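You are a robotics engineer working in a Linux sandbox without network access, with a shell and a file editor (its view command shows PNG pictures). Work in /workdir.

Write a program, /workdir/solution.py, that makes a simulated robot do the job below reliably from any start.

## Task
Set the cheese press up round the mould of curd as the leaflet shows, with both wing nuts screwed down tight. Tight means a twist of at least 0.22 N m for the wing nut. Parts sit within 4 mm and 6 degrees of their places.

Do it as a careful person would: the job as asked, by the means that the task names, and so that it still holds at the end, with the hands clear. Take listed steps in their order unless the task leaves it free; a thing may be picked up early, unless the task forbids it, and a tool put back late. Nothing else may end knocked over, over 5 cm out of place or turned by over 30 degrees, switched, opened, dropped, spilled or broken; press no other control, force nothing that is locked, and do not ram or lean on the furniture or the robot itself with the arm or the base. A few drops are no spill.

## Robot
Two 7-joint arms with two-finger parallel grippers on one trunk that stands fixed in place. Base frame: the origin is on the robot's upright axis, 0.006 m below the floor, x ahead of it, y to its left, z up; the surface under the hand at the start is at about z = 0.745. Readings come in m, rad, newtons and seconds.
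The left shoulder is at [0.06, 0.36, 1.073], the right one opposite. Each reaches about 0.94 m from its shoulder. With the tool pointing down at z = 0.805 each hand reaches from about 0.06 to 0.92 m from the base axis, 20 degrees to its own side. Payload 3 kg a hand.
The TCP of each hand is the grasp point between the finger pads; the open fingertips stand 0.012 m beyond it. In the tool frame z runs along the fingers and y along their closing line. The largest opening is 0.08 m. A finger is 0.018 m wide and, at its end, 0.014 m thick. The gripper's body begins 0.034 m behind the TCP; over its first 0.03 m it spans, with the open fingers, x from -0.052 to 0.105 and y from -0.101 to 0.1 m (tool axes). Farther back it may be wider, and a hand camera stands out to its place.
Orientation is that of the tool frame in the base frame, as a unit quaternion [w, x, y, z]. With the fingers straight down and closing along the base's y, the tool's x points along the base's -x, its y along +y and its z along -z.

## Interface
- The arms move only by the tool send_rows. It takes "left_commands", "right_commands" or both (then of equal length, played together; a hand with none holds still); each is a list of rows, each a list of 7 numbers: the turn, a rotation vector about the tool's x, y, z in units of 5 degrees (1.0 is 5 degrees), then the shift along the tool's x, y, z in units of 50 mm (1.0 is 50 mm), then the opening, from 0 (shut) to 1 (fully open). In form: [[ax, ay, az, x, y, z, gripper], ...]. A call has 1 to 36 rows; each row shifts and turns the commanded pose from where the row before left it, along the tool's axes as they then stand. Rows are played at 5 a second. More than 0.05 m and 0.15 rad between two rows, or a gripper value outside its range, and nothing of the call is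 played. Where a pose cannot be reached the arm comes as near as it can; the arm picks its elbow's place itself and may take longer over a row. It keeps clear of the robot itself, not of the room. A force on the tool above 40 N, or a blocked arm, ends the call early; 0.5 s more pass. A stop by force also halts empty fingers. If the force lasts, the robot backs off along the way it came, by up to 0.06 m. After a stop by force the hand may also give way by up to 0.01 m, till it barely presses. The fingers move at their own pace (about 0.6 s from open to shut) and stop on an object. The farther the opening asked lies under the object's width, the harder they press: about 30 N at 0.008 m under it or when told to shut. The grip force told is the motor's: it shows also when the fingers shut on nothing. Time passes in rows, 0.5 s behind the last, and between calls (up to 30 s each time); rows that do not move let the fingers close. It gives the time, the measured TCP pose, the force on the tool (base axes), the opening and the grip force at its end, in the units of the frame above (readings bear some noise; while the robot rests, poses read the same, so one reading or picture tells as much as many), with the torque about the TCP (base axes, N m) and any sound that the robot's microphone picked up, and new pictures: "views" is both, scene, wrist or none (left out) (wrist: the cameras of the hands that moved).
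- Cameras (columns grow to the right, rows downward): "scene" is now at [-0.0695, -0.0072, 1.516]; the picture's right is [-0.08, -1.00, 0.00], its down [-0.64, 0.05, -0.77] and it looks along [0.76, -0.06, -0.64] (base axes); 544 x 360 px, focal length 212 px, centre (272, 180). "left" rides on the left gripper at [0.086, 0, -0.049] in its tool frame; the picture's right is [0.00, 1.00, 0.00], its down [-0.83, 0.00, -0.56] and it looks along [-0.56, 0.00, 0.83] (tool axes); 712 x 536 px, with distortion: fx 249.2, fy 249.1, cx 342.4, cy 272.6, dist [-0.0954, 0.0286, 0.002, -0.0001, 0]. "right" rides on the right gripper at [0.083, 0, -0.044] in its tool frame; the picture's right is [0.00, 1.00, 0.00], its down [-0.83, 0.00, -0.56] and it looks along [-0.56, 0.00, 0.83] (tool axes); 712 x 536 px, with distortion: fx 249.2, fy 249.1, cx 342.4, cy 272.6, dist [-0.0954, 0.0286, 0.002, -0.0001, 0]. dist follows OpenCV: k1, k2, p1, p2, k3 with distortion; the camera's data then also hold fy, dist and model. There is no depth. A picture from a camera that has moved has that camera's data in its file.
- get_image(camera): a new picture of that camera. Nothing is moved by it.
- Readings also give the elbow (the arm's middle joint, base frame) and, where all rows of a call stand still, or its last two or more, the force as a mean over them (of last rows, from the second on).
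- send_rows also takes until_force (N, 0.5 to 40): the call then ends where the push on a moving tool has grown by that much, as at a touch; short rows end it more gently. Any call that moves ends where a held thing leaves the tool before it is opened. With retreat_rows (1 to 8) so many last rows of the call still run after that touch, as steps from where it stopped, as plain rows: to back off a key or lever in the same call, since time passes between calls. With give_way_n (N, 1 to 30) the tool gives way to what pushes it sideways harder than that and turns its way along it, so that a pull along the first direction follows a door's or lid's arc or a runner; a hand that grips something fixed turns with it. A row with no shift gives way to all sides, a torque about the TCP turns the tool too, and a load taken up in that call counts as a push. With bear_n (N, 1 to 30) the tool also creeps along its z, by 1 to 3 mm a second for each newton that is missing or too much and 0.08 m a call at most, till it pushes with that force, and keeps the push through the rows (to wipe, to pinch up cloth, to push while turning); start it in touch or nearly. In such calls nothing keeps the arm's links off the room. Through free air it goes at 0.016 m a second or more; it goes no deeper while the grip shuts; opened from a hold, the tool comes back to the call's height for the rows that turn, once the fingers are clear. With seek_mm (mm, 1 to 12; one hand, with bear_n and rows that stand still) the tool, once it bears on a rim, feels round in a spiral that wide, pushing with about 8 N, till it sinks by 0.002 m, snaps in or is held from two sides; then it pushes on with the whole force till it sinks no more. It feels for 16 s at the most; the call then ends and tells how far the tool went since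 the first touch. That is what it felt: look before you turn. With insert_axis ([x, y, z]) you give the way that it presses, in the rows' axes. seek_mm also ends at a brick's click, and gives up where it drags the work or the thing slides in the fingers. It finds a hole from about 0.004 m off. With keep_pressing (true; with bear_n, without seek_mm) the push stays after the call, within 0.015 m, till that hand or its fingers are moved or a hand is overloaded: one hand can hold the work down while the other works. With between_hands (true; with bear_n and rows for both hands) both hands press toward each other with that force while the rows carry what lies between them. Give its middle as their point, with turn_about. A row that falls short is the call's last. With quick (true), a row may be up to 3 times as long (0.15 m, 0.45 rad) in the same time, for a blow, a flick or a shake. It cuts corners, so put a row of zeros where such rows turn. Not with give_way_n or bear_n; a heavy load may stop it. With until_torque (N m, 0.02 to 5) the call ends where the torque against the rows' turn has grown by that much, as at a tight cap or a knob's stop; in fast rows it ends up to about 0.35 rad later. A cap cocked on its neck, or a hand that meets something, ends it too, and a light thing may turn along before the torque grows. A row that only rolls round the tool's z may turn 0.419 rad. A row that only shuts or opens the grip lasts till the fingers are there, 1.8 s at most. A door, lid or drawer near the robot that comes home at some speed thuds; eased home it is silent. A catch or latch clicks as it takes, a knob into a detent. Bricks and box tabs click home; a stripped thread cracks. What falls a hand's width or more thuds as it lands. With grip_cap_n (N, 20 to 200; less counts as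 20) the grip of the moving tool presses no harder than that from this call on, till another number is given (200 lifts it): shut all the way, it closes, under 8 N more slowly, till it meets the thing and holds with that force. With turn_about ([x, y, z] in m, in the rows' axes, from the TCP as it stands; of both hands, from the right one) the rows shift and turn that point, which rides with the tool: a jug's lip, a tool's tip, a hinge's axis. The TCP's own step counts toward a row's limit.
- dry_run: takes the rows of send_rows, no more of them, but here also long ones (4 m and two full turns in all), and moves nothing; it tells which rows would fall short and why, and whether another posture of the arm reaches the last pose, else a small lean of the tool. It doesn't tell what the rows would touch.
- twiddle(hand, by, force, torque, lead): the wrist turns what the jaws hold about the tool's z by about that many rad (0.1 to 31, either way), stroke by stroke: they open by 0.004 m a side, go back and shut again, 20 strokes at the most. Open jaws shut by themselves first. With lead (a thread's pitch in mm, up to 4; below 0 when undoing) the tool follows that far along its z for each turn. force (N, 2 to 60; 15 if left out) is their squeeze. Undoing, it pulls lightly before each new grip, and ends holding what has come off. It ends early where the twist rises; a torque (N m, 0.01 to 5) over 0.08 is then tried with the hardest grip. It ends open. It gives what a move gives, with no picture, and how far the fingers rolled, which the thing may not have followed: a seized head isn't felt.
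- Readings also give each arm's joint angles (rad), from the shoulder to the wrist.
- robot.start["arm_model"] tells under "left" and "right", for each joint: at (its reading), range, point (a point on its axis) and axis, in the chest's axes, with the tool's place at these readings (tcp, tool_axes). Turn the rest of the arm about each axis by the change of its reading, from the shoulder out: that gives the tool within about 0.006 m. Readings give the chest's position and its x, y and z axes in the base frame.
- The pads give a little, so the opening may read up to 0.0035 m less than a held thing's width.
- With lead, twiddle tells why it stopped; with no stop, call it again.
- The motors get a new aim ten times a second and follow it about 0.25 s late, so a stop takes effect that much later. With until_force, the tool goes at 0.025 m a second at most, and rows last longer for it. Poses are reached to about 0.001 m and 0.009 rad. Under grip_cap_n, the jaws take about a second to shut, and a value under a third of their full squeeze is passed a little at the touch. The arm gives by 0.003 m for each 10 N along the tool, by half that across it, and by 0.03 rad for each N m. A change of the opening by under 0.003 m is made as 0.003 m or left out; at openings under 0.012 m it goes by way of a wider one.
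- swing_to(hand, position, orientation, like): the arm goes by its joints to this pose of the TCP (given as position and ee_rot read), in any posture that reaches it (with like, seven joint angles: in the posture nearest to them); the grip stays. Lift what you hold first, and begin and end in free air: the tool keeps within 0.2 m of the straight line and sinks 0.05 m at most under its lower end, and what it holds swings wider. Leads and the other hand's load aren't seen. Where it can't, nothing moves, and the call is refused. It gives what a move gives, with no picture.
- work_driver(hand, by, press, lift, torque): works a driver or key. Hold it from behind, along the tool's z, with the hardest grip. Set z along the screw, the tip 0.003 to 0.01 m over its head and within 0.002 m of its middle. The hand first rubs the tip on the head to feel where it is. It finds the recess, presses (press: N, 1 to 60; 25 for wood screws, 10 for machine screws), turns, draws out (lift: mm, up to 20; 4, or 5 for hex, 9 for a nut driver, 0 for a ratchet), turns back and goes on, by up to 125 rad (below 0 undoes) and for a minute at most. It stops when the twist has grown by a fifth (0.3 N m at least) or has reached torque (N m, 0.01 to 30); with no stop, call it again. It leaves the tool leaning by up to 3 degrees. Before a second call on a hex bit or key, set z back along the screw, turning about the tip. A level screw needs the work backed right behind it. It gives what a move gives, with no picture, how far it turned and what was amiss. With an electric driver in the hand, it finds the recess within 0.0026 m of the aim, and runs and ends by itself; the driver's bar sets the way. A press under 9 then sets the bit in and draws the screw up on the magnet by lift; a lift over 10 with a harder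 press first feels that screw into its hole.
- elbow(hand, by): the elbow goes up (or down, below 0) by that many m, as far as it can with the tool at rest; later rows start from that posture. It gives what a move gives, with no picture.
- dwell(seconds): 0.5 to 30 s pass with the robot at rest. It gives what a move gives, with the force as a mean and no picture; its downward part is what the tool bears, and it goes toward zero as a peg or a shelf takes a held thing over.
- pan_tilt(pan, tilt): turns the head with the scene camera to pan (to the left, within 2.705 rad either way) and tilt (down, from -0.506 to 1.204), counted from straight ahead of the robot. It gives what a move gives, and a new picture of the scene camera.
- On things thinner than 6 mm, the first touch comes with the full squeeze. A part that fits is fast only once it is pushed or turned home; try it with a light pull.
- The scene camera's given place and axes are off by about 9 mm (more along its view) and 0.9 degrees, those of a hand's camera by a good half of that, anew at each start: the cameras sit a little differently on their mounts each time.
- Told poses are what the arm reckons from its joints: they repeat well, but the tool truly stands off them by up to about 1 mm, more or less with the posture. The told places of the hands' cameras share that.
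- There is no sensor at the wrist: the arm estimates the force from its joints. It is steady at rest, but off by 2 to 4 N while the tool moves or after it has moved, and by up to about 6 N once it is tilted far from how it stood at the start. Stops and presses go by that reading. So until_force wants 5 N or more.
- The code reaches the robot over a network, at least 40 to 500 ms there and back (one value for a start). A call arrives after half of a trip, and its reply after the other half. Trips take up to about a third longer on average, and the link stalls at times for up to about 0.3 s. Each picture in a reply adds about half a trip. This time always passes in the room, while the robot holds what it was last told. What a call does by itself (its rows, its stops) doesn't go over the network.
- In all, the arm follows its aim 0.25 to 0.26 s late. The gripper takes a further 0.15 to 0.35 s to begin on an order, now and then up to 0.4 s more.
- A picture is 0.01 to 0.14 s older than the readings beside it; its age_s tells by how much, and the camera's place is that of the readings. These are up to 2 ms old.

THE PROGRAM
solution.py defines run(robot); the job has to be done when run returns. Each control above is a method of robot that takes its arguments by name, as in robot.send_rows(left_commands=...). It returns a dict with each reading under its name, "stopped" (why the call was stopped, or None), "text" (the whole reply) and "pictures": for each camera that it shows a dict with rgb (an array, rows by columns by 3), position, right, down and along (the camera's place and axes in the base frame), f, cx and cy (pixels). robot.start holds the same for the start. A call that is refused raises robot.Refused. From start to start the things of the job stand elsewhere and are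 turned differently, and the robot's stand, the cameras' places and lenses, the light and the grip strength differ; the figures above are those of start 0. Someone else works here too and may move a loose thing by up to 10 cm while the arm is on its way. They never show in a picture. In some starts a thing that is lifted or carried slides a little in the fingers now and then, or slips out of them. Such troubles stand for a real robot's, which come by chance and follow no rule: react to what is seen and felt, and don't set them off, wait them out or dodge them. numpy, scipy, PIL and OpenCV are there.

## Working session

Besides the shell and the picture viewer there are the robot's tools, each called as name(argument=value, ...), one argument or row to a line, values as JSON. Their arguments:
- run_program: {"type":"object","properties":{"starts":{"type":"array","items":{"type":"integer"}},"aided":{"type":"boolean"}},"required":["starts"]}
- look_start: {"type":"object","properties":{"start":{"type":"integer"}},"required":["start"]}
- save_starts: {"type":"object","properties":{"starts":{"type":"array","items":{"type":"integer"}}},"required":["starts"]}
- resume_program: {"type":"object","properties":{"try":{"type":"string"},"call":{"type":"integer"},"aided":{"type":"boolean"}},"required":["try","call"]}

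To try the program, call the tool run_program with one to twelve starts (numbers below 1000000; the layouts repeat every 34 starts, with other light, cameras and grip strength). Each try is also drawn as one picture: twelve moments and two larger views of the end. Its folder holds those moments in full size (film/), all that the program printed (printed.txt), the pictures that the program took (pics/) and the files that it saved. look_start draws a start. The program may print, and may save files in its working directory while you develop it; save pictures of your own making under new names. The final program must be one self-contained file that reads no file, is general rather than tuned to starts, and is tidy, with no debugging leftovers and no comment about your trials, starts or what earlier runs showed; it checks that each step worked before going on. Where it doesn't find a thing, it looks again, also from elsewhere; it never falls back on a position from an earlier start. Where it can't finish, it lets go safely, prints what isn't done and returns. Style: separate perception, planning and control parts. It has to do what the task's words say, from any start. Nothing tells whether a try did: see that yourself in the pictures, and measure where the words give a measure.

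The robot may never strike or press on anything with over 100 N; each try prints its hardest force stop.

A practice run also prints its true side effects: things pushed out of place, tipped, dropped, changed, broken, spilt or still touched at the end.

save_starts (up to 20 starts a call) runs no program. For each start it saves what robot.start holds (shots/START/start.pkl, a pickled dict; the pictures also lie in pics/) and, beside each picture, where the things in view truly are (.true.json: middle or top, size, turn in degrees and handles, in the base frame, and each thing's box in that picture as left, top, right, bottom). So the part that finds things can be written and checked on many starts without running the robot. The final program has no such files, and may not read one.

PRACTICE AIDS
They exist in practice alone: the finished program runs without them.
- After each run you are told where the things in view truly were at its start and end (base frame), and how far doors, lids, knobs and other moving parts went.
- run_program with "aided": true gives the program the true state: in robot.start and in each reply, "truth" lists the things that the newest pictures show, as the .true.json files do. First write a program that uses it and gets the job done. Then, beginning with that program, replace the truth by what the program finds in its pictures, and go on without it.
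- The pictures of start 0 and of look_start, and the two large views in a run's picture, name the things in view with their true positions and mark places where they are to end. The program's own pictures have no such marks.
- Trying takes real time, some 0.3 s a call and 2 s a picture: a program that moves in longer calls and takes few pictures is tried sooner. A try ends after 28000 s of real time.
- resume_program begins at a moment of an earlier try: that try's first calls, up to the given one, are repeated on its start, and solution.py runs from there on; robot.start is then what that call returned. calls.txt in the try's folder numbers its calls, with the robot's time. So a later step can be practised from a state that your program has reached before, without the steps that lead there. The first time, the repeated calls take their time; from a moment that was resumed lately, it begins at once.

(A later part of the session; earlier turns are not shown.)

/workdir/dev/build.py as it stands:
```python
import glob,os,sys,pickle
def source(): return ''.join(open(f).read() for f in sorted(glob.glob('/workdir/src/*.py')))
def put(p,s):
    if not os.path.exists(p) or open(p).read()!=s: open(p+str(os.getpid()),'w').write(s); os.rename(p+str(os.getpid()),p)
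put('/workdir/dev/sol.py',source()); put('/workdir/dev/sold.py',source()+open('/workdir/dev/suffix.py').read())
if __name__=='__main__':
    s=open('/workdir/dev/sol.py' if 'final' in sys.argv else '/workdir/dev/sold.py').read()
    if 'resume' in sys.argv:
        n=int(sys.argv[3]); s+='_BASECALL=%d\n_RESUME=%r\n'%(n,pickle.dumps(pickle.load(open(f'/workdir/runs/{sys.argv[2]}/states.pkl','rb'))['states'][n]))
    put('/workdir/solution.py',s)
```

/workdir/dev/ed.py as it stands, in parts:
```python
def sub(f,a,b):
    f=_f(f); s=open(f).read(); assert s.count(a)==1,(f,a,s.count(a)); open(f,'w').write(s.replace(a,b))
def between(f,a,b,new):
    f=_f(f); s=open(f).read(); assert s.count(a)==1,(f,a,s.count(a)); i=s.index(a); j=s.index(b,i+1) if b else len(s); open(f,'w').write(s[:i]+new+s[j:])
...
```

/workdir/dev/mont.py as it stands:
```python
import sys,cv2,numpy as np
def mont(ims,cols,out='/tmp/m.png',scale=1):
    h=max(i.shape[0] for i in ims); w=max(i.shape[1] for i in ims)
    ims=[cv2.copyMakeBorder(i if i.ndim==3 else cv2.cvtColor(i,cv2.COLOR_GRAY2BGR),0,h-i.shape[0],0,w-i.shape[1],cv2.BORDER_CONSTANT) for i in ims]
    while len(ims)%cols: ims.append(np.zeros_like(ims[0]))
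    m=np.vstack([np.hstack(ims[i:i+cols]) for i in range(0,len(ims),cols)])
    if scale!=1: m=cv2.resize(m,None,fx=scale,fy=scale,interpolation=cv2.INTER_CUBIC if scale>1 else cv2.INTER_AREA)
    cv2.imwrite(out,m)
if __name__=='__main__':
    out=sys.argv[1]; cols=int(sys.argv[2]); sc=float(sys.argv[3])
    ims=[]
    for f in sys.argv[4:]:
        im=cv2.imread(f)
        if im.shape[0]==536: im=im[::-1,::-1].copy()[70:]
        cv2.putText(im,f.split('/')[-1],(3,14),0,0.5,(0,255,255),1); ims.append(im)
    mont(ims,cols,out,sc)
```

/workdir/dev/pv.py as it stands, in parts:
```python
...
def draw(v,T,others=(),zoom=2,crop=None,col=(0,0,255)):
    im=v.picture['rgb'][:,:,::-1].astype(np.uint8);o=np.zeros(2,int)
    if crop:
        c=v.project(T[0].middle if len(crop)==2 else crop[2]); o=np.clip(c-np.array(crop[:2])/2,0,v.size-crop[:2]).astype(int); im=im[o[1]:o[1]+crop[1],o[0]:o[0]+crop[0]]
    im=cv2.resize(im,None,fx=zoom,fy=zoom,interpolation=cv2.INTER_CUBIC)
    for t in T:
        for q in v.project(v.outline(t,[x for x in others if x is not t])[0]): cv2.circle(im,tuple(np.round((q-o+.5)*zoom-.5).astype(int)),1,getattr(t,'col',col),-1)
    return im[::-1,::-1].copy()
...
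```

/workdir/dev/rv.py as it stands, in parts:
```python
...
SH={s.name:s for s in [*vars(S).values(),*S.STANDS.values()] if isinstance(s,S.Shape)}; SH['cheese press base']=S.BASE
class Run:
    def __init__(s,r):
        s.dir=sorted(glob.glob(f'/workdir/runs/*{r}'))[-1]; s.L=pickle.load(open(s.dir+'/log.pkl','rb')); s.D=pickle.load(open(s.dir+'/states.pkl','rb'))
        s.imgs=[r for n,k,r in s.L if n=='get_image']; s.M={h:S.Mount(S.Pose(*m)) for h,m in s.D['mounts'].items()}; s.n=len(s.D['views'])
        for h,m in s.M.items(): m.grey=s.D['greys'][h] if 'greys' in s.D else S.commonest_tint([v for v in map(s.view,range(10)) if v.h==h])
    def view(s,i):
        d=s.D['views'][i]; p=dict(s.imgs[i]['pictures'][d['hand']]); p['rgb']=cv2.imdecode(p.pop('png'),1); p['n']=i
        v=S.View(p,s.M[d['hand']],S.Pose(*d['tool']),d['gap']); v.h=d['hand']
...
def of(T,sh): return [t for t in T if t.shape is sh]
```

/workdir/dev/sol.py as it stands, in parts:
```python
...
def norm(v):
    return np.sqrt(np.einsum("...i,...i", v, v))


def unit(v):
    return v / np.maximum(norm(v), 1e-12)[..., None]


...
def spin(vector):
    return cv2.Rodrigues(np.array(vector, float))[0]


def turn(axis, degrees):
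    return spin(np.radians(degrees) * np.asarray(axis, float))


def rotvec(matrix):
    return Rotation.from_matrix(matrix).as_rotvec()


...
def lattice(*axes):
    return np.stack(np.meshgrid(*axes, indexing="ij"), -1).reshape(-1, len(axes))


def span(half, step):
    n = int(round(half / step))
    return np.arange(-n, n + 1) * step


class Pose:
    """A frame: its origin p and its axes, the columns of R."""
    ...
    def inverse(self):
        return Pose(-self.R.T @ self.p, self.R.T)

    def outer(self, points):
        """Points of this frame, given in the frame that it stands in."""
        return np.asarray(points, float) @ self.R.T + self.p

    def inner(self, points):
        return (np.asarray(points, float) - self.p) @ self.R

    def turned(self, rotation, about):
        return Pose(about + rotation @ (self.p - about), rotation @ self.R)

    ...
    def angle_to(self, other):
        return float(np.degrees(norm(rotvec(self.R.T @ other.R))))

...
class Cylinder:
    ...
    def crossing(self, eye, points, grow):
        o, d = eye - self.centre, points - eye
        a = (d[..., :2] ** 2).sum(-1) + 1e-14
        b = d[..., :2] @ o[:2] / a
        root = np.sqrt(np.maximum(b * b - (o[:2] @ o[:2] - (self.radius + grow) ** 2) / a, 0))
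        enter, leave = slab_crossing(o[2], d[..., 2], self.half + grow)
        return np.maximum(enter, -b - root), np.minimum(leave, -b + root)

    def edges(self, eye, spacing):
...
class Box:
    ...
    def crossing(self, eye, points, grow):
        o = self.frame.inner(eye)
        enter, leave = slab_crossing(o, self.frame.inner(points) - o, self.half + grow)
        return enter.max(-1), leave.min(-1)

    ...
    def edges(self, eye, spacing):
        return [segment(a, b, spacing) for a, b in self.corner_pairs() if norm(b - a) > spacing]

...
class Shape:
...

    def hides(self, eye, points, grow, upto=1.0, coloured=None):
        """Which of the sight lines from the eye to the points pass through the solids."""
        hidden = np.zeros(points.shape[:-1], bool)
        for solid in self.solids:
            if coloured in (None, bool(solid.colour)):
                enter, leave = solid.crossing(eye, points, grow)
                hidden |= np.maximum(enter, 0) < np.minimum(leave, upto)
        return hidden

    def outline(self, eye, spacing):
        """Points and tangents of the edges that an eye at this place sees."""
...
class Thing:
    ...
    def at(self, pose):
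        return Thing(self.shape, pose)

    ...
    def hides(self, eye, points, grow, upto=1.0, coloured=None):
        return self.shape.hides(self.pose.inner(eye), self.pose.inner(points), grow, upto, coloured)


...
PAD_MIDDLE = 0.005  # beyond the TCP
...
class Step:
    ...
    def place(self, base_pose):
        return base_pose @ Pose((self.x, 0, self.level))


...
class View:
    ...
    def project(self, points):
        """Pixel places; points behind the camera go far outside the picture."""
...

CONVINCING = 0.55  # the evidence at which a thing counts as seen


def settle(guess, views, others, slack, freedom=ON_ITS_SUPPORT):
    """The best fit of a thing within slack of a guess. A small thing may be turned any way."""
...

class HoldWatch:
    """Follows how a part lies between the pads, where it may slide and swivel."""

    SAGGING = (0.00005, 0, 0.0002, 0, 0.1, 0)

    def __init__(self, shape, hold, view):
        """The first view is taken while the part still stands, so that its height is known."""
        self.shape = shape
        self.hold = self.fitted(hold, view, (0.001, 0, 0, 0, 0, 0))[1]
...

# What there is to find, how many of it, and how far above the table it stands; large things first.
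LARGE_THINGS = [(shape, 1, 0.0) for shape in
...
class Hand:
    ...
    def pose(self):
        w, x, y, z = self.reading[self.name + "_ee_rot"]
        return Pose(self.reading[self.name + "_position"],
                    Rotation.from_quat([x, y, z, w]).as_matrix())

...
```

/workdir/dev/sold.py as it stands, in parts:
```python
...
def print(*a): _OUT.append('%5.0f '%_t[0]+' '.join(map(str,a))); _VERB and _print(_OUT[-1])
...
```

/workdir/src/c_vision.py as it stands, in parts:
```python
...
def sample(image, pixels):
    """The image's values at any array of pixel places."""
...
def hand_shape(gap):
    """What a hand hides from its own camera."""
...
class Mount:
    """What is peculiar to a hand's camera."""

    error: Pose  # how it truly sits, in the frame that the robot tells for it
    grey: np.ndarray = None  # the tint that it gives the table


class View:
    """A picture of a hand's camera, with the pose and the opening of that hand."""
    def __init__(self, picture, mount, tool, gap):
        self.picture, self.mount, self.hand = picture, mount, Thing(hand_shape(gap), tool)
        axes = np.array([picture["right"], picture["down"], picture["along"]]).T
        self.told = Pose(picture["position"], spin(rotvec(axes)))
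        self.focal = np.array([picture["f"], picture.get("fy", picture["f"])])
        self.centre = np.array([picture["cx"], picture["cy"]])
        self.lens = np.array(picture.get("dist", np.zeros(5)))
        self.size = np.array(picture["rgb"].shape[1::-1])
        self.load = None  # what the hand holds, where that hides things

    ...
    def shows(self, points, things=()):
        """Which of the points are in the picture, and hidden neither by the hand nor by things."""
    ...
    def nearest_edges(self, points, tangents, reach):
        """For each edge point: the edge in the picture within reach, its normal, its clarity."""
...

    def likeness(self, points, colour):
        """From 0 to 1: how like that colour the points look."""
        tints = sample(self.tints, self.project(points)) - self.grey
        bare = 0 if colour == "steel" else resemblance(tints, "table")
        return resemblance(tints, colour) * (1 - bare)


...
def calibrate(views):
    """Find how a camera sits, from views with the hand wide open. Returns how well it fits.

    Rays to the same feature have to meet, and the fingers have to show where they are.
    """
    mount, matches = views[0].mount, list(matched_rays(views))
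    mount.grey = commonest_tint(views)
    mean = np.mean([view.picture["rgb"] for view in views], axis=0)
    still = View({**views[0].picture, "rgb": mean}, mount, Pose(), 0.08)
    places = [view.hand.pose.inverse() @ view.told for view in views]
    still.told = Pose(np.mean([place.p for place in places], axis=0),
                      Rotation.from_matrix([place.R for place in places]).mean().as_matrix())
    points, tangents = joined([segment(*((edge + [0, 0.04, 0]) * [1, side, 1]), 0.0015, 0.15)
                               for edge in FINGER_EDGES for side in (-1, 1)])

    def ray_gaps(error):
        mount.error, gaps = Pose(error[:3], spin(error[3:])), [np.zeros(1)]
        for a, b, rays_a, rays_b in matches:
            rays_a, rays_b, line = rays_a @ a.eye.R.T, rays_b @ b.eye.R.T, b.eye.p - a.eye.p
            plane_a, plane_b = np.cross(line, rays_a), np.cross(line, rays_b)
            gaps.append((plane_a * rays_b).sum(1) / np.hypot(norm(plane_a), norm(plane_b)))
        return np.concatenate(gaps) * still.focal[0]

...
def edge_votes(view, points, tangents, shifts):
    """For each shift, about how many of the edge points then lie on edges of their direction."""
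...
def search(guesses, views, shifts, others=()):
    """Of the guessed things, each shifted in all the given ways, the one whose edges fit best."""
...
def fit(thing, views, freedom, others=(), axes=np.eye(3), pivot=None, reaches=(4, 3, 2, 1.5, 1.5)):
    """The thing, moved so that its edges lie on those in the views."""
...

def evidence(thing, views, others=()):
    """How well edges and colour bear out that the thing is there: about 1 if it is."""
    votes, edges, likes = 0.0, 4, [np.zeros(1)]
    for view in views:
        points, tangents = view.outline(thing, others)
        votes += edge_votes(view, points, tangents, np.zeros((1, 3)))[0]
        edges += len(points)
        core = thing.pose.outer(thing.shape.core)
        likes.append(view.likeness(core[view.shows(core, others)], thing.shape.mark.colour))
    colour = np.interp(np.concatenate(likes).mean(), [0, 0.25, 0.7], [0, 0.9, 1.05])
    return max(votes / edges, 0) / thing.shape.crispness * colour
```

```bash
cd /workdir/dev && cat holdtest.py ed.py pv.py; python - <<'E'
from ed import *
sub('c','''    grey: np.ndarray = None  # the tint that it gives the table
''','''    grey: np.ndarray = None  # the tint that it gives the table
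    place: Pose = None  # of that told frame on the tool
''')
sub('c','''        self.picture, self.mount, self.hand = picture, mount, Thing(hand_shape(gap), tool)
        axes = np.array([picture["right"], picture["down"], picture["along"]]).T
        self.told = Pose(picture["position"], spin(rotvec(axes)))
''','''        self.picture, self.mount = picture, mount
        axes = np.array([picture["right"], picture["down"], picture["along"]]).T
        self.told = Pose(picture["position"], spin(rotvec(axes)))
        self.hand = Thing(hand_shape(gap), self.told @ mount.place.inverse() if mount.place else tool)
''')
sub('c','''    still = View({**views[0].picture, "rgb": mean}, mount, Pose(), 0.08)
    places = [view.hand.pose.inverse() @ view.told for view in views]
    still.told = Pose(np.mean([place.p for place in places], axis=0),
                      Rotation.from_matrix([place.R for place in places]).mean().as_matrix())
''','''    places = [view.hand.pose.inverse() @ view.told for view in views]
    mount.place = Pose(np.mean([place.p for place in places], axis=0),
                       Rotation.from_matrix([place.R for place in places]).mean().as_matrix())
    still = View({**views[0].picture, "rgb": mean}, mount, Pose(), 0.08)
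    still.told = mount.place
''')
sub('c','''    def likeness(self, points, colour):''','''    def edges_on(self, thing, count=700):
        """Points and tangents of the edges that the picture shows on a thing."""
        pixels = np.argwhere(norm(self.grain) > 0.45)[:, ::-1]
        points, tangents = self.cast(pixels, thing)
        some = slice(None, None, len(points) // count + 1)
        pixels, _, clarity = self.nearest_edges(points[some], tangents[some], 1.5)
        return self.cast(pixels[clarity > 0.5], thing)

    def cast(self, pixels, thing):
        """The points of a thing that these pixels show, and the way that the grain runs there."""
        eye, rays = self.eye, self.rays(pixels) @ self.eye.R.T
        depth = thing.depth(eye.p, rays, 0.0008)
        hit = depth < self.hand.depth(eye.p, rays, 0.002)
        across = np.arctan2(*sample(self.grain, pixels[hit]).T[::-1]) / 2
        along = np.stack([-np.sin(across), np.cos(across)], -1)
        return (eye.p + (depth[hit, None] + 0.0008) * rays[hit],
                unit(self.rays(pixels[hit] + along) @ eye.R.T - rays[hit]))

    def likeness(self, points, colour):''')
sub('a','''    def hides(self, eye, points, grow, upto=1.0, coloured=None):
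        return self.shape.hides(self.pose.inner(eye), self.pose.inner(points), grow, upto, coloured)
''','''    def hides(self, eye, points, grow, upto=1.0, coloured=None):
        return self.shape.hides(self.pose.inner(eye), self.pose.inner(points), grow, upto, coloured)

    def depth(self, eye, rays, grow):
        """How far the rays run from the eye to the thing; without end for those that miss it."""
        crossings = (solid.crossing(self.pose.inner(eye), self.pose.inner(eye + rays), grow)
                     for solid in self.shape.solids)
        return np.min([np.where((0 < enter) & (enter < leave), enter, np.inf)
                       for enter, leave in crossings], axis=0)
''')
between('d','class HoldWatch:','# What there is to find','''class Portrait(Shape):
    """A thing's shape, with the edges that a view shows on it in place of its outline."""

    def __init__(self, thing, view):
        super().__init__(thing.shape.name, thing.shape.solids)
        points, tangents = view.edges_on(thing)
        self.edges = thing.pose.inner(points), tangents @ thing.pose.R

    def outline(self, eye, spacing):
        return self.edges


class HoldWatch:
    """Follows how a part lies between the pads, where it may slide and swivel."""

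    def __init__(self, shape, hold, view):
        """The first view is taken while the part still stands, so that its height is known."""
        tool = view.hand.pose
        held = fit(Thing(shape, tool @ hold), [view], (0.001, 0, 0, 0, 0, 0), axes=tool.R)
        self.portrait, self.hold = Portrait(held, view), tool.inverse() @ held.pose

    def update(self, view):
        """The hold as this view shows it; None if it is far from the last one."""
        tool, extent = view.hand.pose, self.portrait.extent
        held = Thing(self.portrait, tool @ self.hold)
        swivels = span(min(24, 1.5 / extent), min(4, 0.1 / extent))
        guesses = [held.at(tool @ self.hold.turned(turn(Y, by), PAD_MIDDLE * Z)) for by in swivels]
        shifts = lattice(span(0.003, 0.001), span(0.014, 0.0007)) @ [tool.R[:, 0], Z]
        options = [(agreement(held, [view]) + 0.04, held)]
        for start, doubt in ((held, 0), (search(guesses, [view], shifts), 0.02)):
            moved = fit(start, [view], (0.0005, 0.0001, 0.002, 0.2, 2, 0.2), axes=tool.R,
                        pivot=tool.outer(PAD_MIDDLE * Z), reaches=(2, 1.5, 1.5))
            options.append((agreement(moved, [view]) - doubt, moved))
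        sureness, held = max(options, key=first)
        self.scores = [o[0] for o in options]
        if sureness < 0.3:
            return None
        self.hold = tool.inverse() @ held.pose
        return self.hold


''')
between('c','def evidence(','\n\nCONVINCING' if 0 else 'return max(votes / edges, 0)','''def agreement(thing, views, others=()):
    """About the share of the thing's outline that lies on edges in the views."""
    outlines = [view.outline(thing, others) for view in views]
    votes = sum(edge_votes(view, *outline, np.zeros((1, 3)))[0]
                for view, outline in zip(views, outlines))
    return max(votes, 0) / (4 + sum(len(points) for points, _ in outlines))


def evidence(thing, views, others=()):
    """How well edges and colour bear out that the thing is there: about 1 if it is."""
    core = thing.pose.outer(thing.shape.core)
    likes = [view.likeness(core[view.shows(core, others)], thing.shape.mark.colour) for view in views]
    colour = np.interp(np.concatenate([[0], *likes]).mean(), [0, 0.25, 0.7], [0, 0.9, 1.05])
    ''')
sub('c','return max(votes / edges, 0) / thing.shape.crispness * colour','return agreement(thing, views, others) / thing.shape.crispness * colour')
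sub('/workdir/dev/rv.py',"""        for h,m in s.M.items(): m.grey=""","""        for h,m in s.M.items():
            P=[v.hand.pose.inverse()@v.told for v in map(s.view,range(10)) if v.h==h]; m.place=S.Pose(np.mean([q.p for q in P],0),S.Rotation.from_matrix([q.R for q in P]).mean().as_matrix())
        for h,m in s.M.items(): m.grey=""")
E
tail -25 ../src/c_vision.py
```

```text
from rv import *
import re
for r in sys.argv[1].split(','):
  R=Run(r); L=open(R.dir+'/log.txt').read()
  for m in re.finditer(r'shut 0\.0\d+ .*\n.*hold \[(\d+)\]',L):
    i=int(m.group(1)); v=R.view(i)
    if i+1>=R.n or not R.view(i+1).held: continue
    sh=R.view(i+1).held.shape
    if not any(k in sh.name for k in sys.argv[2:]): continue
    V=[R.view(i-2),R.view(i-1)]; t=min(of(V[1].things,sh),key=lambda t:t.distance(v.hand.pose.p)); o=[x for x in V[1].things if x is not t]
    t2=S.fit(t,V,S.ABOUT_LEVEL,o); h=v.hand.pose.inverse()@t2.pose; old=S.Pose(*R.D['views'][i+1]['load'][1:]); h=S.Pose([h.p[0],old.p[1],h.p[2]],old.R)
    w=S.HoldWatch(sh,h,v); print(r[-2:],i,sh.name[-6:],'dz %.1f dx %.1f ev %.2f'%(1000*(t2.pose.p[2]-t.pose.p[2]),1000*(w.hold.p[0]-h.p[0]),S.evidence(S.Thing(sh,v.hand.pose@w.hold),[v])),end=' ')
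    j=i+1
    while j<min(R.n,i+7) and R.view(j).held:
        u=R.view(j); h=w.hold; e0=S.evidence(S.Thing(sh,u.hand.pose@h),[u]); e1,f=w.fitted(h,u,(0.002,0,0.002,0,4,0))
        try: w.update(u)
        except Exception as e: print(e)
        print('| %.2f>%.2f %.0f %.0f %.0f°%s'%(e0,e1,*(1000*(f.outer(sh.middle)-h.outer(sh.middle))[::2]),np.degrees(S.rotvec(f.R@h.R.T))[1],'' if w.hold is h else ' UPD'),end=' '); j+=1
    print()
def sub(f,a,b):
    f=_f(f); s=open(f).read(); assert s.count(a)==1,(f,a,s.count(a)); open(f,'w').write(s.replace(a,b))
def between(f,a,b,new):
    f=_f(f); s=open(f).read(); assert s.count(a)==1,(f,a,s.count(a)); i=s.index(a); j=s.index(b,i+1) if b else len(s); open(f,'w').write(s[:i]+new+s[j:])
import glob
def _f(f): return f if '/' in f else glob.glob('/workdir/src/'+f+'_*')[0]
import build, sol as S, numpy as np, pickle, time, sys, cv2
from ds import dataset; from cam import qmat; from mont import mont
np.set_printoptions(precision=2,suppress=True,linewidth=200)
SH={s.name:s for s in vars(S).values() if isinstance(s,S.Shape)}; SH['cheese press base']=S.BASE
def things(T): return [S.Thing(SH[t['name']],S.standing([*t['centre'][:2],t['foot_top_z'][0]],t['yaw'])) for t in T if t['name'] in SH]
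def load(s,cal=True):
    d=dataset(f'a{s}'); M={h:S.Mount(S.Pose()) for h in ('left','right')}; V=[]
    for v in d['views'][1:]:
        h=v['cam'];st=v['state']; x=S.View(v['pic'],M[h],S.Pose(st[h+'_position'],qmat(st[h+'_ee_rot'])),.08); x.tag=v['tag'];x.h=h;V.append(x)
    if cal:
        E=pickle.load(open('cal.pkl','rb'))
        for h in M: M[h].error=S.Pose(*E[s,h])
    for h in M: M[h].grey=S.commonest_tint([v for v in V if v.h==h and v.tag=='survey'])
    return V,M,things(d['truth'])
def draw(v,T,others=(),zoom=2,crop=None,col=(0,0,255)):
    im=v.picture['rgb'][:,:,::-1].astype(np.uint8);o=np.zeros(2,int)
    if crop:
        c=v.project(T[0].middle if len(crop)==2 else crop[2]); o=np.clip(c-np.array(crop[:2])/2,0,v.size-crop[:2]).astype(int); im=im[o[1]:o[1]+crop[1],o[0]:o[0]+crop[0]]
    im=cv2.resize(im,None,fx=zoom,fy=zoom,interpolation=cv2.INTER_CUBIC)
    for t in T:
        for q in v.project(v.outline(t,[x for x in others if x is not t])[0]): cv2.circle(im,tuple(np.round((q-o+.5)*zoom-.5).astype(int)),1,getattr(t,'col',col),-1)
    return im[::-1,::-1].copy()
if __name__=='__main__':
    O=pickle.load(open('mounts.pkl','rb'));E={}
    for s in range(12):
        V,M,T=load(s,False)
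        for h in M:
            t0=time.time();q=S.calibrate([v for v in V if v.h==h and v.tag=='survey']);e=M[h].error;o=O[s,h];E[s,h]=(e.p,e.R)
            print(s,h[0],'%.2f'%q,(e.p-o[3:])*1000,np.degrees(S.rotvec(e.R)-o[:3]),'%.1fs'%(time.time()-t0),end=' | ' if h=='left' else '\n')
    pickle.dump(E,open('cal.pkl','wb'))
        for tolerance in reach * np.array([1, 0.5, 0.35, 0.35]):
            weighted = effects.T * clarity / (1 + ((gaps - effects @ step) / tolerance) ** 2)
            step = np.linalg.solve(weighted @ effects + np.eye(6), weighted @ gaps - change)
        change += step
        shift, twist = (change * scale).reshape(2, 3) @ axes.T
        moved = thing.at(thing.pose.turned(spin(twist), pivot) + shift)
    return moved


def agreement(thing, views, others=()):
    """About the share of the thing's outline that lies on edges in the views."""
    outlines = [view.outline(thing, others) for view in views]
    votes = sum(edge_votes(view, *outline, np.zeros((1, 3)))[0]
                for view, outline in zip(views, outlines))
    return max(votes, 0) / (4 + sum(len(points) for points, _ in outlines))


def evidence(thing, views, others=()):
    """How well edges and colour bear out that the thing is there: about 1 if it is."""
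    core = thing.pose.outer(thing.shape.core)
    likes = [view.likeness(core[view.shows(core, others)], thing.shape.mark.colour) for view in views]
    colour = np.interp(np.concatenate([[0], *likes]).mean(), [0, 0.25, 0.7], [0, 0.9, 1.05])
    return agreement(thing, views, others) / thing.shape.crispness * colour
```

```bash
cd /workdir/dev && cat > holdtest.py <<'E'
from rv import *
VERB='-v' in sys.argv
for r in sys.argv[1].split(','):
  R=Run(r); D=R.D['views']
  def true(j,sh):
    p,Q=D[j]['tool']; c=[t for t in R.imgs[j]['truth'] if t['name']==sh.name]
    if not c: return np.full(3,np.nan),0
    t=min(c,key=lambda t:S.norm(t['centre']-p)); return (np.array(t['centre'])-p)@Q*1000,t['tilt']
  for i in range(R.n-1):
    if D[i]['load'] or not D[i+1]['load']: continue
    sh=SH[D[i+1]['load'][0]]; v=R.view(i); t0=time.time()
    w=S.HoldWatch(sh,S.Pose(*D[i+1]['load'][1:]),v); h0=w.hold; q0,_=true(i,sh); out='%s %d %s n%d %.1fs'%(r[1:3]+r[-1],i,sh.name[-6:],len(w.portrait.edges[0]),time.time()-t0)
    j=i+1
    while j<min(R.n,i+12) and D[j]['load']:
        u=R.view(j); h=w.hold; ok=w.update(u); q,tl=true(j,sh)
        d=1000*(w.hold.outer(sh.middle)-h0.outer(sh.middle)); tilt=(u.hand.pose@w.hold).tilt
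        out+=' %.0f'%(100*w.scores[0]-4)
        bad=S.norm(d-q+q0)>1.8 or abs(tilt-tl)>1.6
        if not ok: out+='NONE'
        if bad or S.norm(h.outer(sh.middle)-w.hold.outer(sh.middle))>.0003 or h.angle_to(w.hold)>.5: out+='>%.0f[%.1f %.1f %.0f°|%.0f %.0f %d°%s]'%(100*max(w.scores),d[0],d[2],tilt,*(q-q0)[::2],tl,' BAD'*int(bad))
        j+=1
    print(out)
E
python holdtest.py 017_start0,017_start2,017_start4
```

```text
170 15 y tray n506 0.1s 72 72 75
170 22  mould n488 0.1s 63 61 62
170 29 r disc n393 0.1s 78 80 81>85[0.0 0.0 0°|0 2 0° BAD]
170 36  block n449 0.1s 60 60 63
170 49 re bar n496 0.1s 65 68 64 65
170 57 spring n510 0.1s 60 59 60
170 64 spring n485 0.1s 53 55 56 51>55[-0.0 -0.0 20°|-1 1 23° BAD] 45>49[-0.0 -0.0 21°|-2 1 27° BAD] 37>43[-0.1 -2.0 9°|-2 0 7° BAD] 48>52[-0.1 -2.0 9°|-2 1 7° BAD] 50>54[-0.1 -2.0 9°|-2 0 7° BAD] 43>47[-0.1 -2.0 9°|-2 1 7° BAD]
170 80 op bar n457 0.1s 76 69 72 71
170 88 washer n342 0.1s 69 69 53
170 95 washer n302 0.1s 83 81 57
170 102 ng nut n516 0.1s 58 57 53 55 54 53 55 54 55 53 54
170 135 ng nut n346 0.1s 58 60 59 59 59 60 60 60 61 59 60
170 165 ng nut n499 0.1s 56 54 46
170 172 ng nut n357 0.1s 49 47 48
172 15 y tray n469 0.1s 72 72 75
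172 22  mould n493 0.1s 64 64 64
172 29 r disc n455 0.1s 72 74 73
172 36  block n520 0.1s 53 60 69
172 46 re bar n480 0.1s 66 65 67 68
172 54 spring n528 0.1s 60 58 58
172 61 spring n528 0.1s 61 62 60
172 71 op bar n487 0.1s 69 69 67 67
172 79 washer n363 0.1s 74 77 74 75 53
172 88 washer n285 0.1s 83 84 49>66[4.3 2.2 23°|0 -0 1° BAD]
172 95 ng nut n384 0.1s 60 60 56
172 102 ng nut n419 0.1s 55 58 58 60 58 59 54 58 55
174 15 y tray n506 0.1s 70 70 74
174 22  mould n507 0.1s 15>48[0.0 6.2 1°|0 7 1°] 51 51
174 29 r disc n460 0.1s 73 72 70
174 36  block n466 0.1s 55 63 69
174 46 re bar n518 0.1s 71 72 74 74
174 54 spring n513 0.1s 48 46 46
174 61 spring n533 0.1s 54 58 57
174 71 op bar n546 0.1s 77 80 81
174 83 op bar n526 0.1s 76 77 78
174 95 op bar n538 0.1s 76 77 79
```

```bash
cd /workdir/dev && python - <<'E'
from rv import *
R=Run('017_start2'); D=R.D['views']; ims=[]
i=88; w=S.HoldWatch(S.WASHER,S.Pose(*D[i+1]['load'][1:]),R.view(i))
for j in (88,90,91):
    v=R.view(j); ims.append(draw(v,[S.Thing(w.portrait,v.hand.pose@w.hold)],[],4,crop=(100,80)))
w.update(v); ims.append(draw(v,[S.Thing(w.portrait,v.hand.pose@w.hold)],[],4,crop=(100,80)))
R=Run('017_start4')
V=[R.view(j) for j in (72,73,74)]
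for v in V:
    v.load=v.held; b=of(v.things,S.BASE)[0]; o=[t for t in v.things if t is not b]
    ims.append(cv2.resize(draw(v,[b],o,1),(400,320)))
    core=b.pose.outer(b.shape.core); m=v.shows(core,o)
    print(S.agreement(b,[v],o),m.sum(),v.likeness(core[m],'wood').mean(),(S.sample(v.tints,v.project(core[m]))-v.grey).mean(0),v.grey,v.mount.grey)
s=S.settle(b,V,o,.005); print((s.pose.p-b.pose.p)*1000,s.pose.yaw-b.pose.yaw,S.evidence(s,V,o),S.evidence(b,V,o))
mont(ims,4)
E
```

```text
0.6090932471623112 0 nan [nan nan nan] [ 4.62 -0.04 -0.06] [ 4.59 -0.04 -0.06]
0.4608400310566778 0 nan [nan nan nan] [ 4.6  -0.04 -0.06] [ 4.59 -0.04 -0.06]
0.6888071547898488 8 0.40931303279470677 [-0.24  0.21  0.21] [ 4.62 -0.04 -0.06] [ 4.59 -0.04 -0.06]
[ 0.04 -0.39  0.  ] 0.13955023681866408 0.8265920019469111 0.8399688147169799<stdin>:13: RuntimeWarning: Mean of empty slice.
numpy/_core/_methods.py:144: RuntimeWarning: invalid value encountered in scalar divide
  ret = ret.dtype.type(ret / rcount)
numpy/_core/_methods.py:136: RuntimeWarning: invalid value encountered in divide
  ret = um.true_divide(
```

View /tmp/m.png

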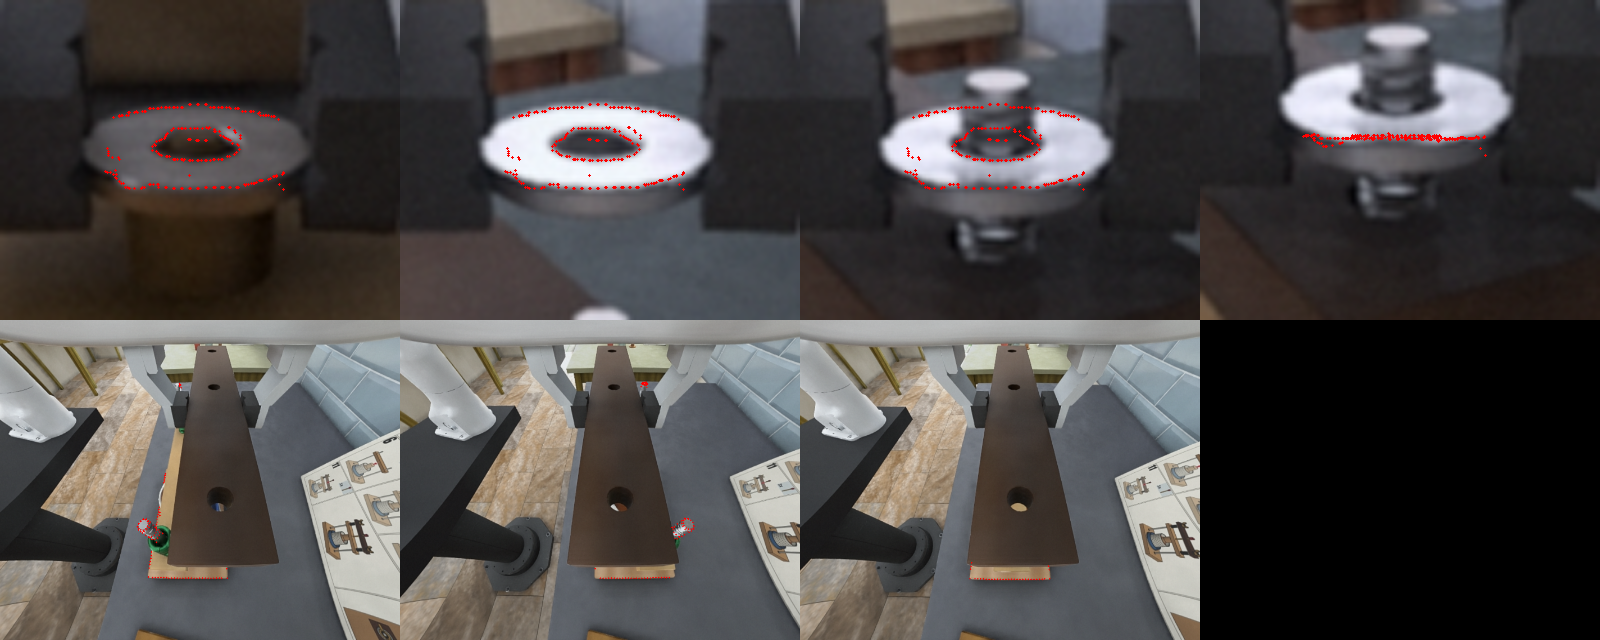

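```bash
cd /workdir/dev && python - <<'E'
from ed import *
sub('c','np.concatenate([[0], *likes])','np.concatenate([[0.2], *likes])')
sub('d','span(min(24, 1.5 / extent), min(4, 0.1 / extent))','span(min(12, 1.5 / extent), min(4, 0.1 / extent))')
sub('d','''        for start, doubt in ((held, 0), (search(guesses, [view], shifts), 0.02)):''','''        for start in (held, search(guesses, [view], shifts)):''')
sub('d','''            options.append((agreement(moved, [view]) - doubt, moved))''','''            options.append((agreement(moved, [view]) - 0.008 * moved.pose.angle_to(held.pose), moved))''')
E
python - <<'E'
from rv import *
for r,t0,t1 in (('017_start0',1560,1766),('017_start2',1140,1312)):
  R=Run(r)
  for n,k,x in R.L:
    if 'time_s' in x and t0<x['time_s']<t1:
        h=k.get('hand') or ('left' if 'left_commands' in k else 'right')
        if x[h+'_position'][2]<1.0 or n=='twiddle' or x[h+'_gripper_width']>.04: print(x['time_s'],h[0],n[:2],[a for a in k if 'comm' not in a][:1],x[h+'_gripper_width'],x[h+'_ft_torque'][2],x[h+'_wrist_force'])
print(x['text'][-200:])
print([x['text'] for n,k,x in Run('017_start0').L if n=='twiddle'][-1][-700:])
E
```

```text
1565.5 r se ['until_force'] 0.0299 -0.07 [1.8, -0.5, -0.3]
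1566.6 r se ['until_force'] 0.0299 -0.05 [1.8, -1.1, -0.4]
1568.2 r se [] 0.0162 0.08 [-0.5, -2.1, -0.2]
1587.2 r tw ['hand'] 0.027 0.01 [0.9, -1.6, 1.6]
1588.8 r se [] 0.0168 0.03 [0.6, -1.7, 1.8]
1594.8 r se ['until_torque'] 0.0168 0.06 [-0.4, 0.7, 1.4]
1596.4 r se [] 0.0457 0.06 [-0.4, 0.4, 1.4]
1598.0 r se [] 0.0457 -0.03 [1.4, 0.0, 0.0]
1610.0 r se ['until_force'] 0.0298 0.19 [0.7, -1.2, -0.3]
1610.9 r se ['until_force'] 0.0298 0.0 [1.3, -1.2, 1.4]
1612.5 r se [] 0.0162 0.08 [1.0, -1.8, 1.4]
1646.4 r tw ['hand'] 0.0462 0.07 [0.9, -0.9, 0.5]
1648.0 r se [] 0.0162 0.07 [0.9, -0.9, 0.5]
1654.4 r se ['until_torque'] 0.0162 0.09 [-0.8, -1.1, -0.1]
1655.9 r se [] 0.0461 0.01 [-0.7, -1.1, -0.1]
1657.5 r se [] 0.0461 0.07 [-1.0, -0.1, -0.3]
1669.2 r se ['until_force'] 0.0301 0.13 [0.4, -1.3, 1.7]
1670.6 r se ['until_force'] 0.0301 0.01 [1.4, -0.2, -0.4]
1672.3 r se [] 0.0162 0.01 [0.6, -0.2, -0.6]
1704.5 r tw ['hand'] 0.0466 0.04 [0.7, -0.8, 0.3]
1706.3 r se [] 0.0172 0.49 [1.6, -1.8, 0.5]
1707.8 r se ['until_torque'] 0.017 0.43 [0.9, -1.3, 0.6]
1709.6 r se [] 0.0461 0.06 [0.6, -0.9, 0.6]
1711.2 r se [] 0.0461 0.08 [1.7, 0.1, -0.4]
1721.5 r se ['until_force'] 0.0299 0.16 [0.0, 0.1, 0.8]
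1722.5 r se ['until_force'] 0.0299 0.0 [-0.8, -0.8, 1.0]
1723.5 r se ['until_force'] 0.0299 -0.05 [-1.3, -1.2, 1.3]
1725.1 r se [] 0.0162 -0.03 [-1.3, -1.1, 1.4]
1740.8 r tw ['hand'] 0.0267 0.1 [-1.6, -1.0, -0.1]
1742.5 r se [] 0.0189 0.43 [-2.5, -0.7, -0.3]
1744.2 r se ['until_torque'] 0.0189 0.42 [-0.1, -0.4, -1.1]
1745.8 r se [] 0.0457 0.11 [0.0, -0.3, -0.6]
1747.3 r se [] 0.0457 -0.05 [1.5, 0.5, -0.6]
1762.4 r se ['until_force'] 0.0298 0.05 [-0.9, -2.1, -0.1]
1763.4 r se ['until_force'] 0.0298 0.05 [-0.5, -0.8, 0.9]
1765.0 r se [] 0.0165 -0.04 [-3.2, -1.3, 0.7]
1142.5 l se ['until_force'] 0.0299 0.12 [-1.8, -0.3, -0.7]
1143.5 l se ['until_force'] 0.0299 0.07 [-2.1, 0.0, -1.3]
1144.6 l se ['until_force'] 0.0299 0.01 [-2.6, 0.5, -0.9]
1146.0 l se [] 0.0163 0.01 [-1.9, 1.2, -1.2]
1164.8 l tw ['hand'] 0.0271 0.1 [-0.9, 0.7, 0.1]
1166.4 l se [] 0.0169 0.05 [-0.3, 0.4, 0.3]
1171.8 l se ['until_torque'] 0.0169 0.19 [1.0, 0.1, -0.7]
1173.3 l se [] 0.046 0.19 [1.2, 0.5, -0.7]
1174.7 l se [] 0.046 -0.02 [-0.9, 0.0, -0.4]
1181.7 l se [] 0.046 0.17 [-1.0, 1.1, -0.3]
1192.7 r se ['until_force'] 0.0301 -0.2 [-0.2, -1.8, 1.6]
1193.7 r se ['until_force'] 0.0301 -0.24 [0.1, -1.7, 1.5]
1194.6 r se ['until_force'] 0.0301 -0.12 [0.1, -1.6, 1.4]
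1196.0 r se [] 0.0163 -0.12 [-0.1, -1.8, 1.5]
1219.9 r tw ['hand'] 0.0462 -0.13 [-0.6, -1.6, 0.0]
1221.3 r se [] 0.0172 -0.14 [-0.6, -1.7, 0.0]
1226.7 r se ['until_torque'] 0.0169 -0.23 [-1.1, -2.7, 0.1]
1228.2 r se [] 0.046 -0.26 [-1.2, -2.4, -0.1]
1229.4 r se [] 0.046 -0.3 [-0.4, -1.6, -0.2]
1233.2 r se [] 0.046 -0.1 [-0.1, -2.3, -0.1]
1243.0 l se ['until_force'] 0.0299 0.01 [-1.5, -0.1, -1.5]
1243.8 l se ['until_force'] 0.0299 0.02 [-2.3, 0.1, -0.5]
1244.8 l se ['until_force'] 0.0299 -0.04 [-1.8, -0.2, -0.5]
1246.2 l se [] 0.0163 -0.05 [-0.7, -0.9, -0.3]
1302.5 l tw ['hand'] 0.0462 0.08 [-1.3, 0.1, -0.5]
1303.9 l se [] 0.0172 0.07 [-0.5, -0.5, -0.6]
1309.3 l se ['until_torque'] 0.0169 0.02 [-0.4, -1.0, -1.0]
1310.7 l se [] 0.046 0.02 [-1.3, -0.4, -1.0]
1311.9 l se [] 0.046 -0.04 [0.6, -0.1, -0.9]
1]
stops so far: 3, the hardest at 48 N
stopped in row 4 (right hand): the force on the tool passed its limit at 48 N (the readings are from after the stop); the commanded pose is now the measured one
orce: 21.6
left_joint angles: [0.578, -0.389, -0.49, 2.354, -0.201, 1.145, -0.15]
left_elbow: [0.0371, 0.4211, 1.3929]
right_position: [0.6924, -0.1803, 0.9914]
right_ee_rot: [-0.004, 0.659, 0.752, -0.003]
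right_wrist_force: [-1.6, -1.0, -0.1]
right_mean force: [-1.81, -0.98, -0.25]
right_ft_torque: [0.05, -0.35, 0.1]
right_gripper_width: 0.0267
right_gripper_force: 0.0
right_joint angles: [0.419, 0.414, -0.164, 1.714, 0.08, 1.03, 1.665]
right_elbow: [0.249, -0.29, 1.33]
chest position: [0.0, 0.0, 1.0731]
chest axes: [[1.0, 0.0, 0.0], [0.0, 1.0, 0.0], [0.0, 0.0, 1.0]]
head pan, tilt: [-0.077, 0.698]
fingers rolled: 1.553
strokes: 3
stopped: the twist at the wrist rose to the torque asked for
```

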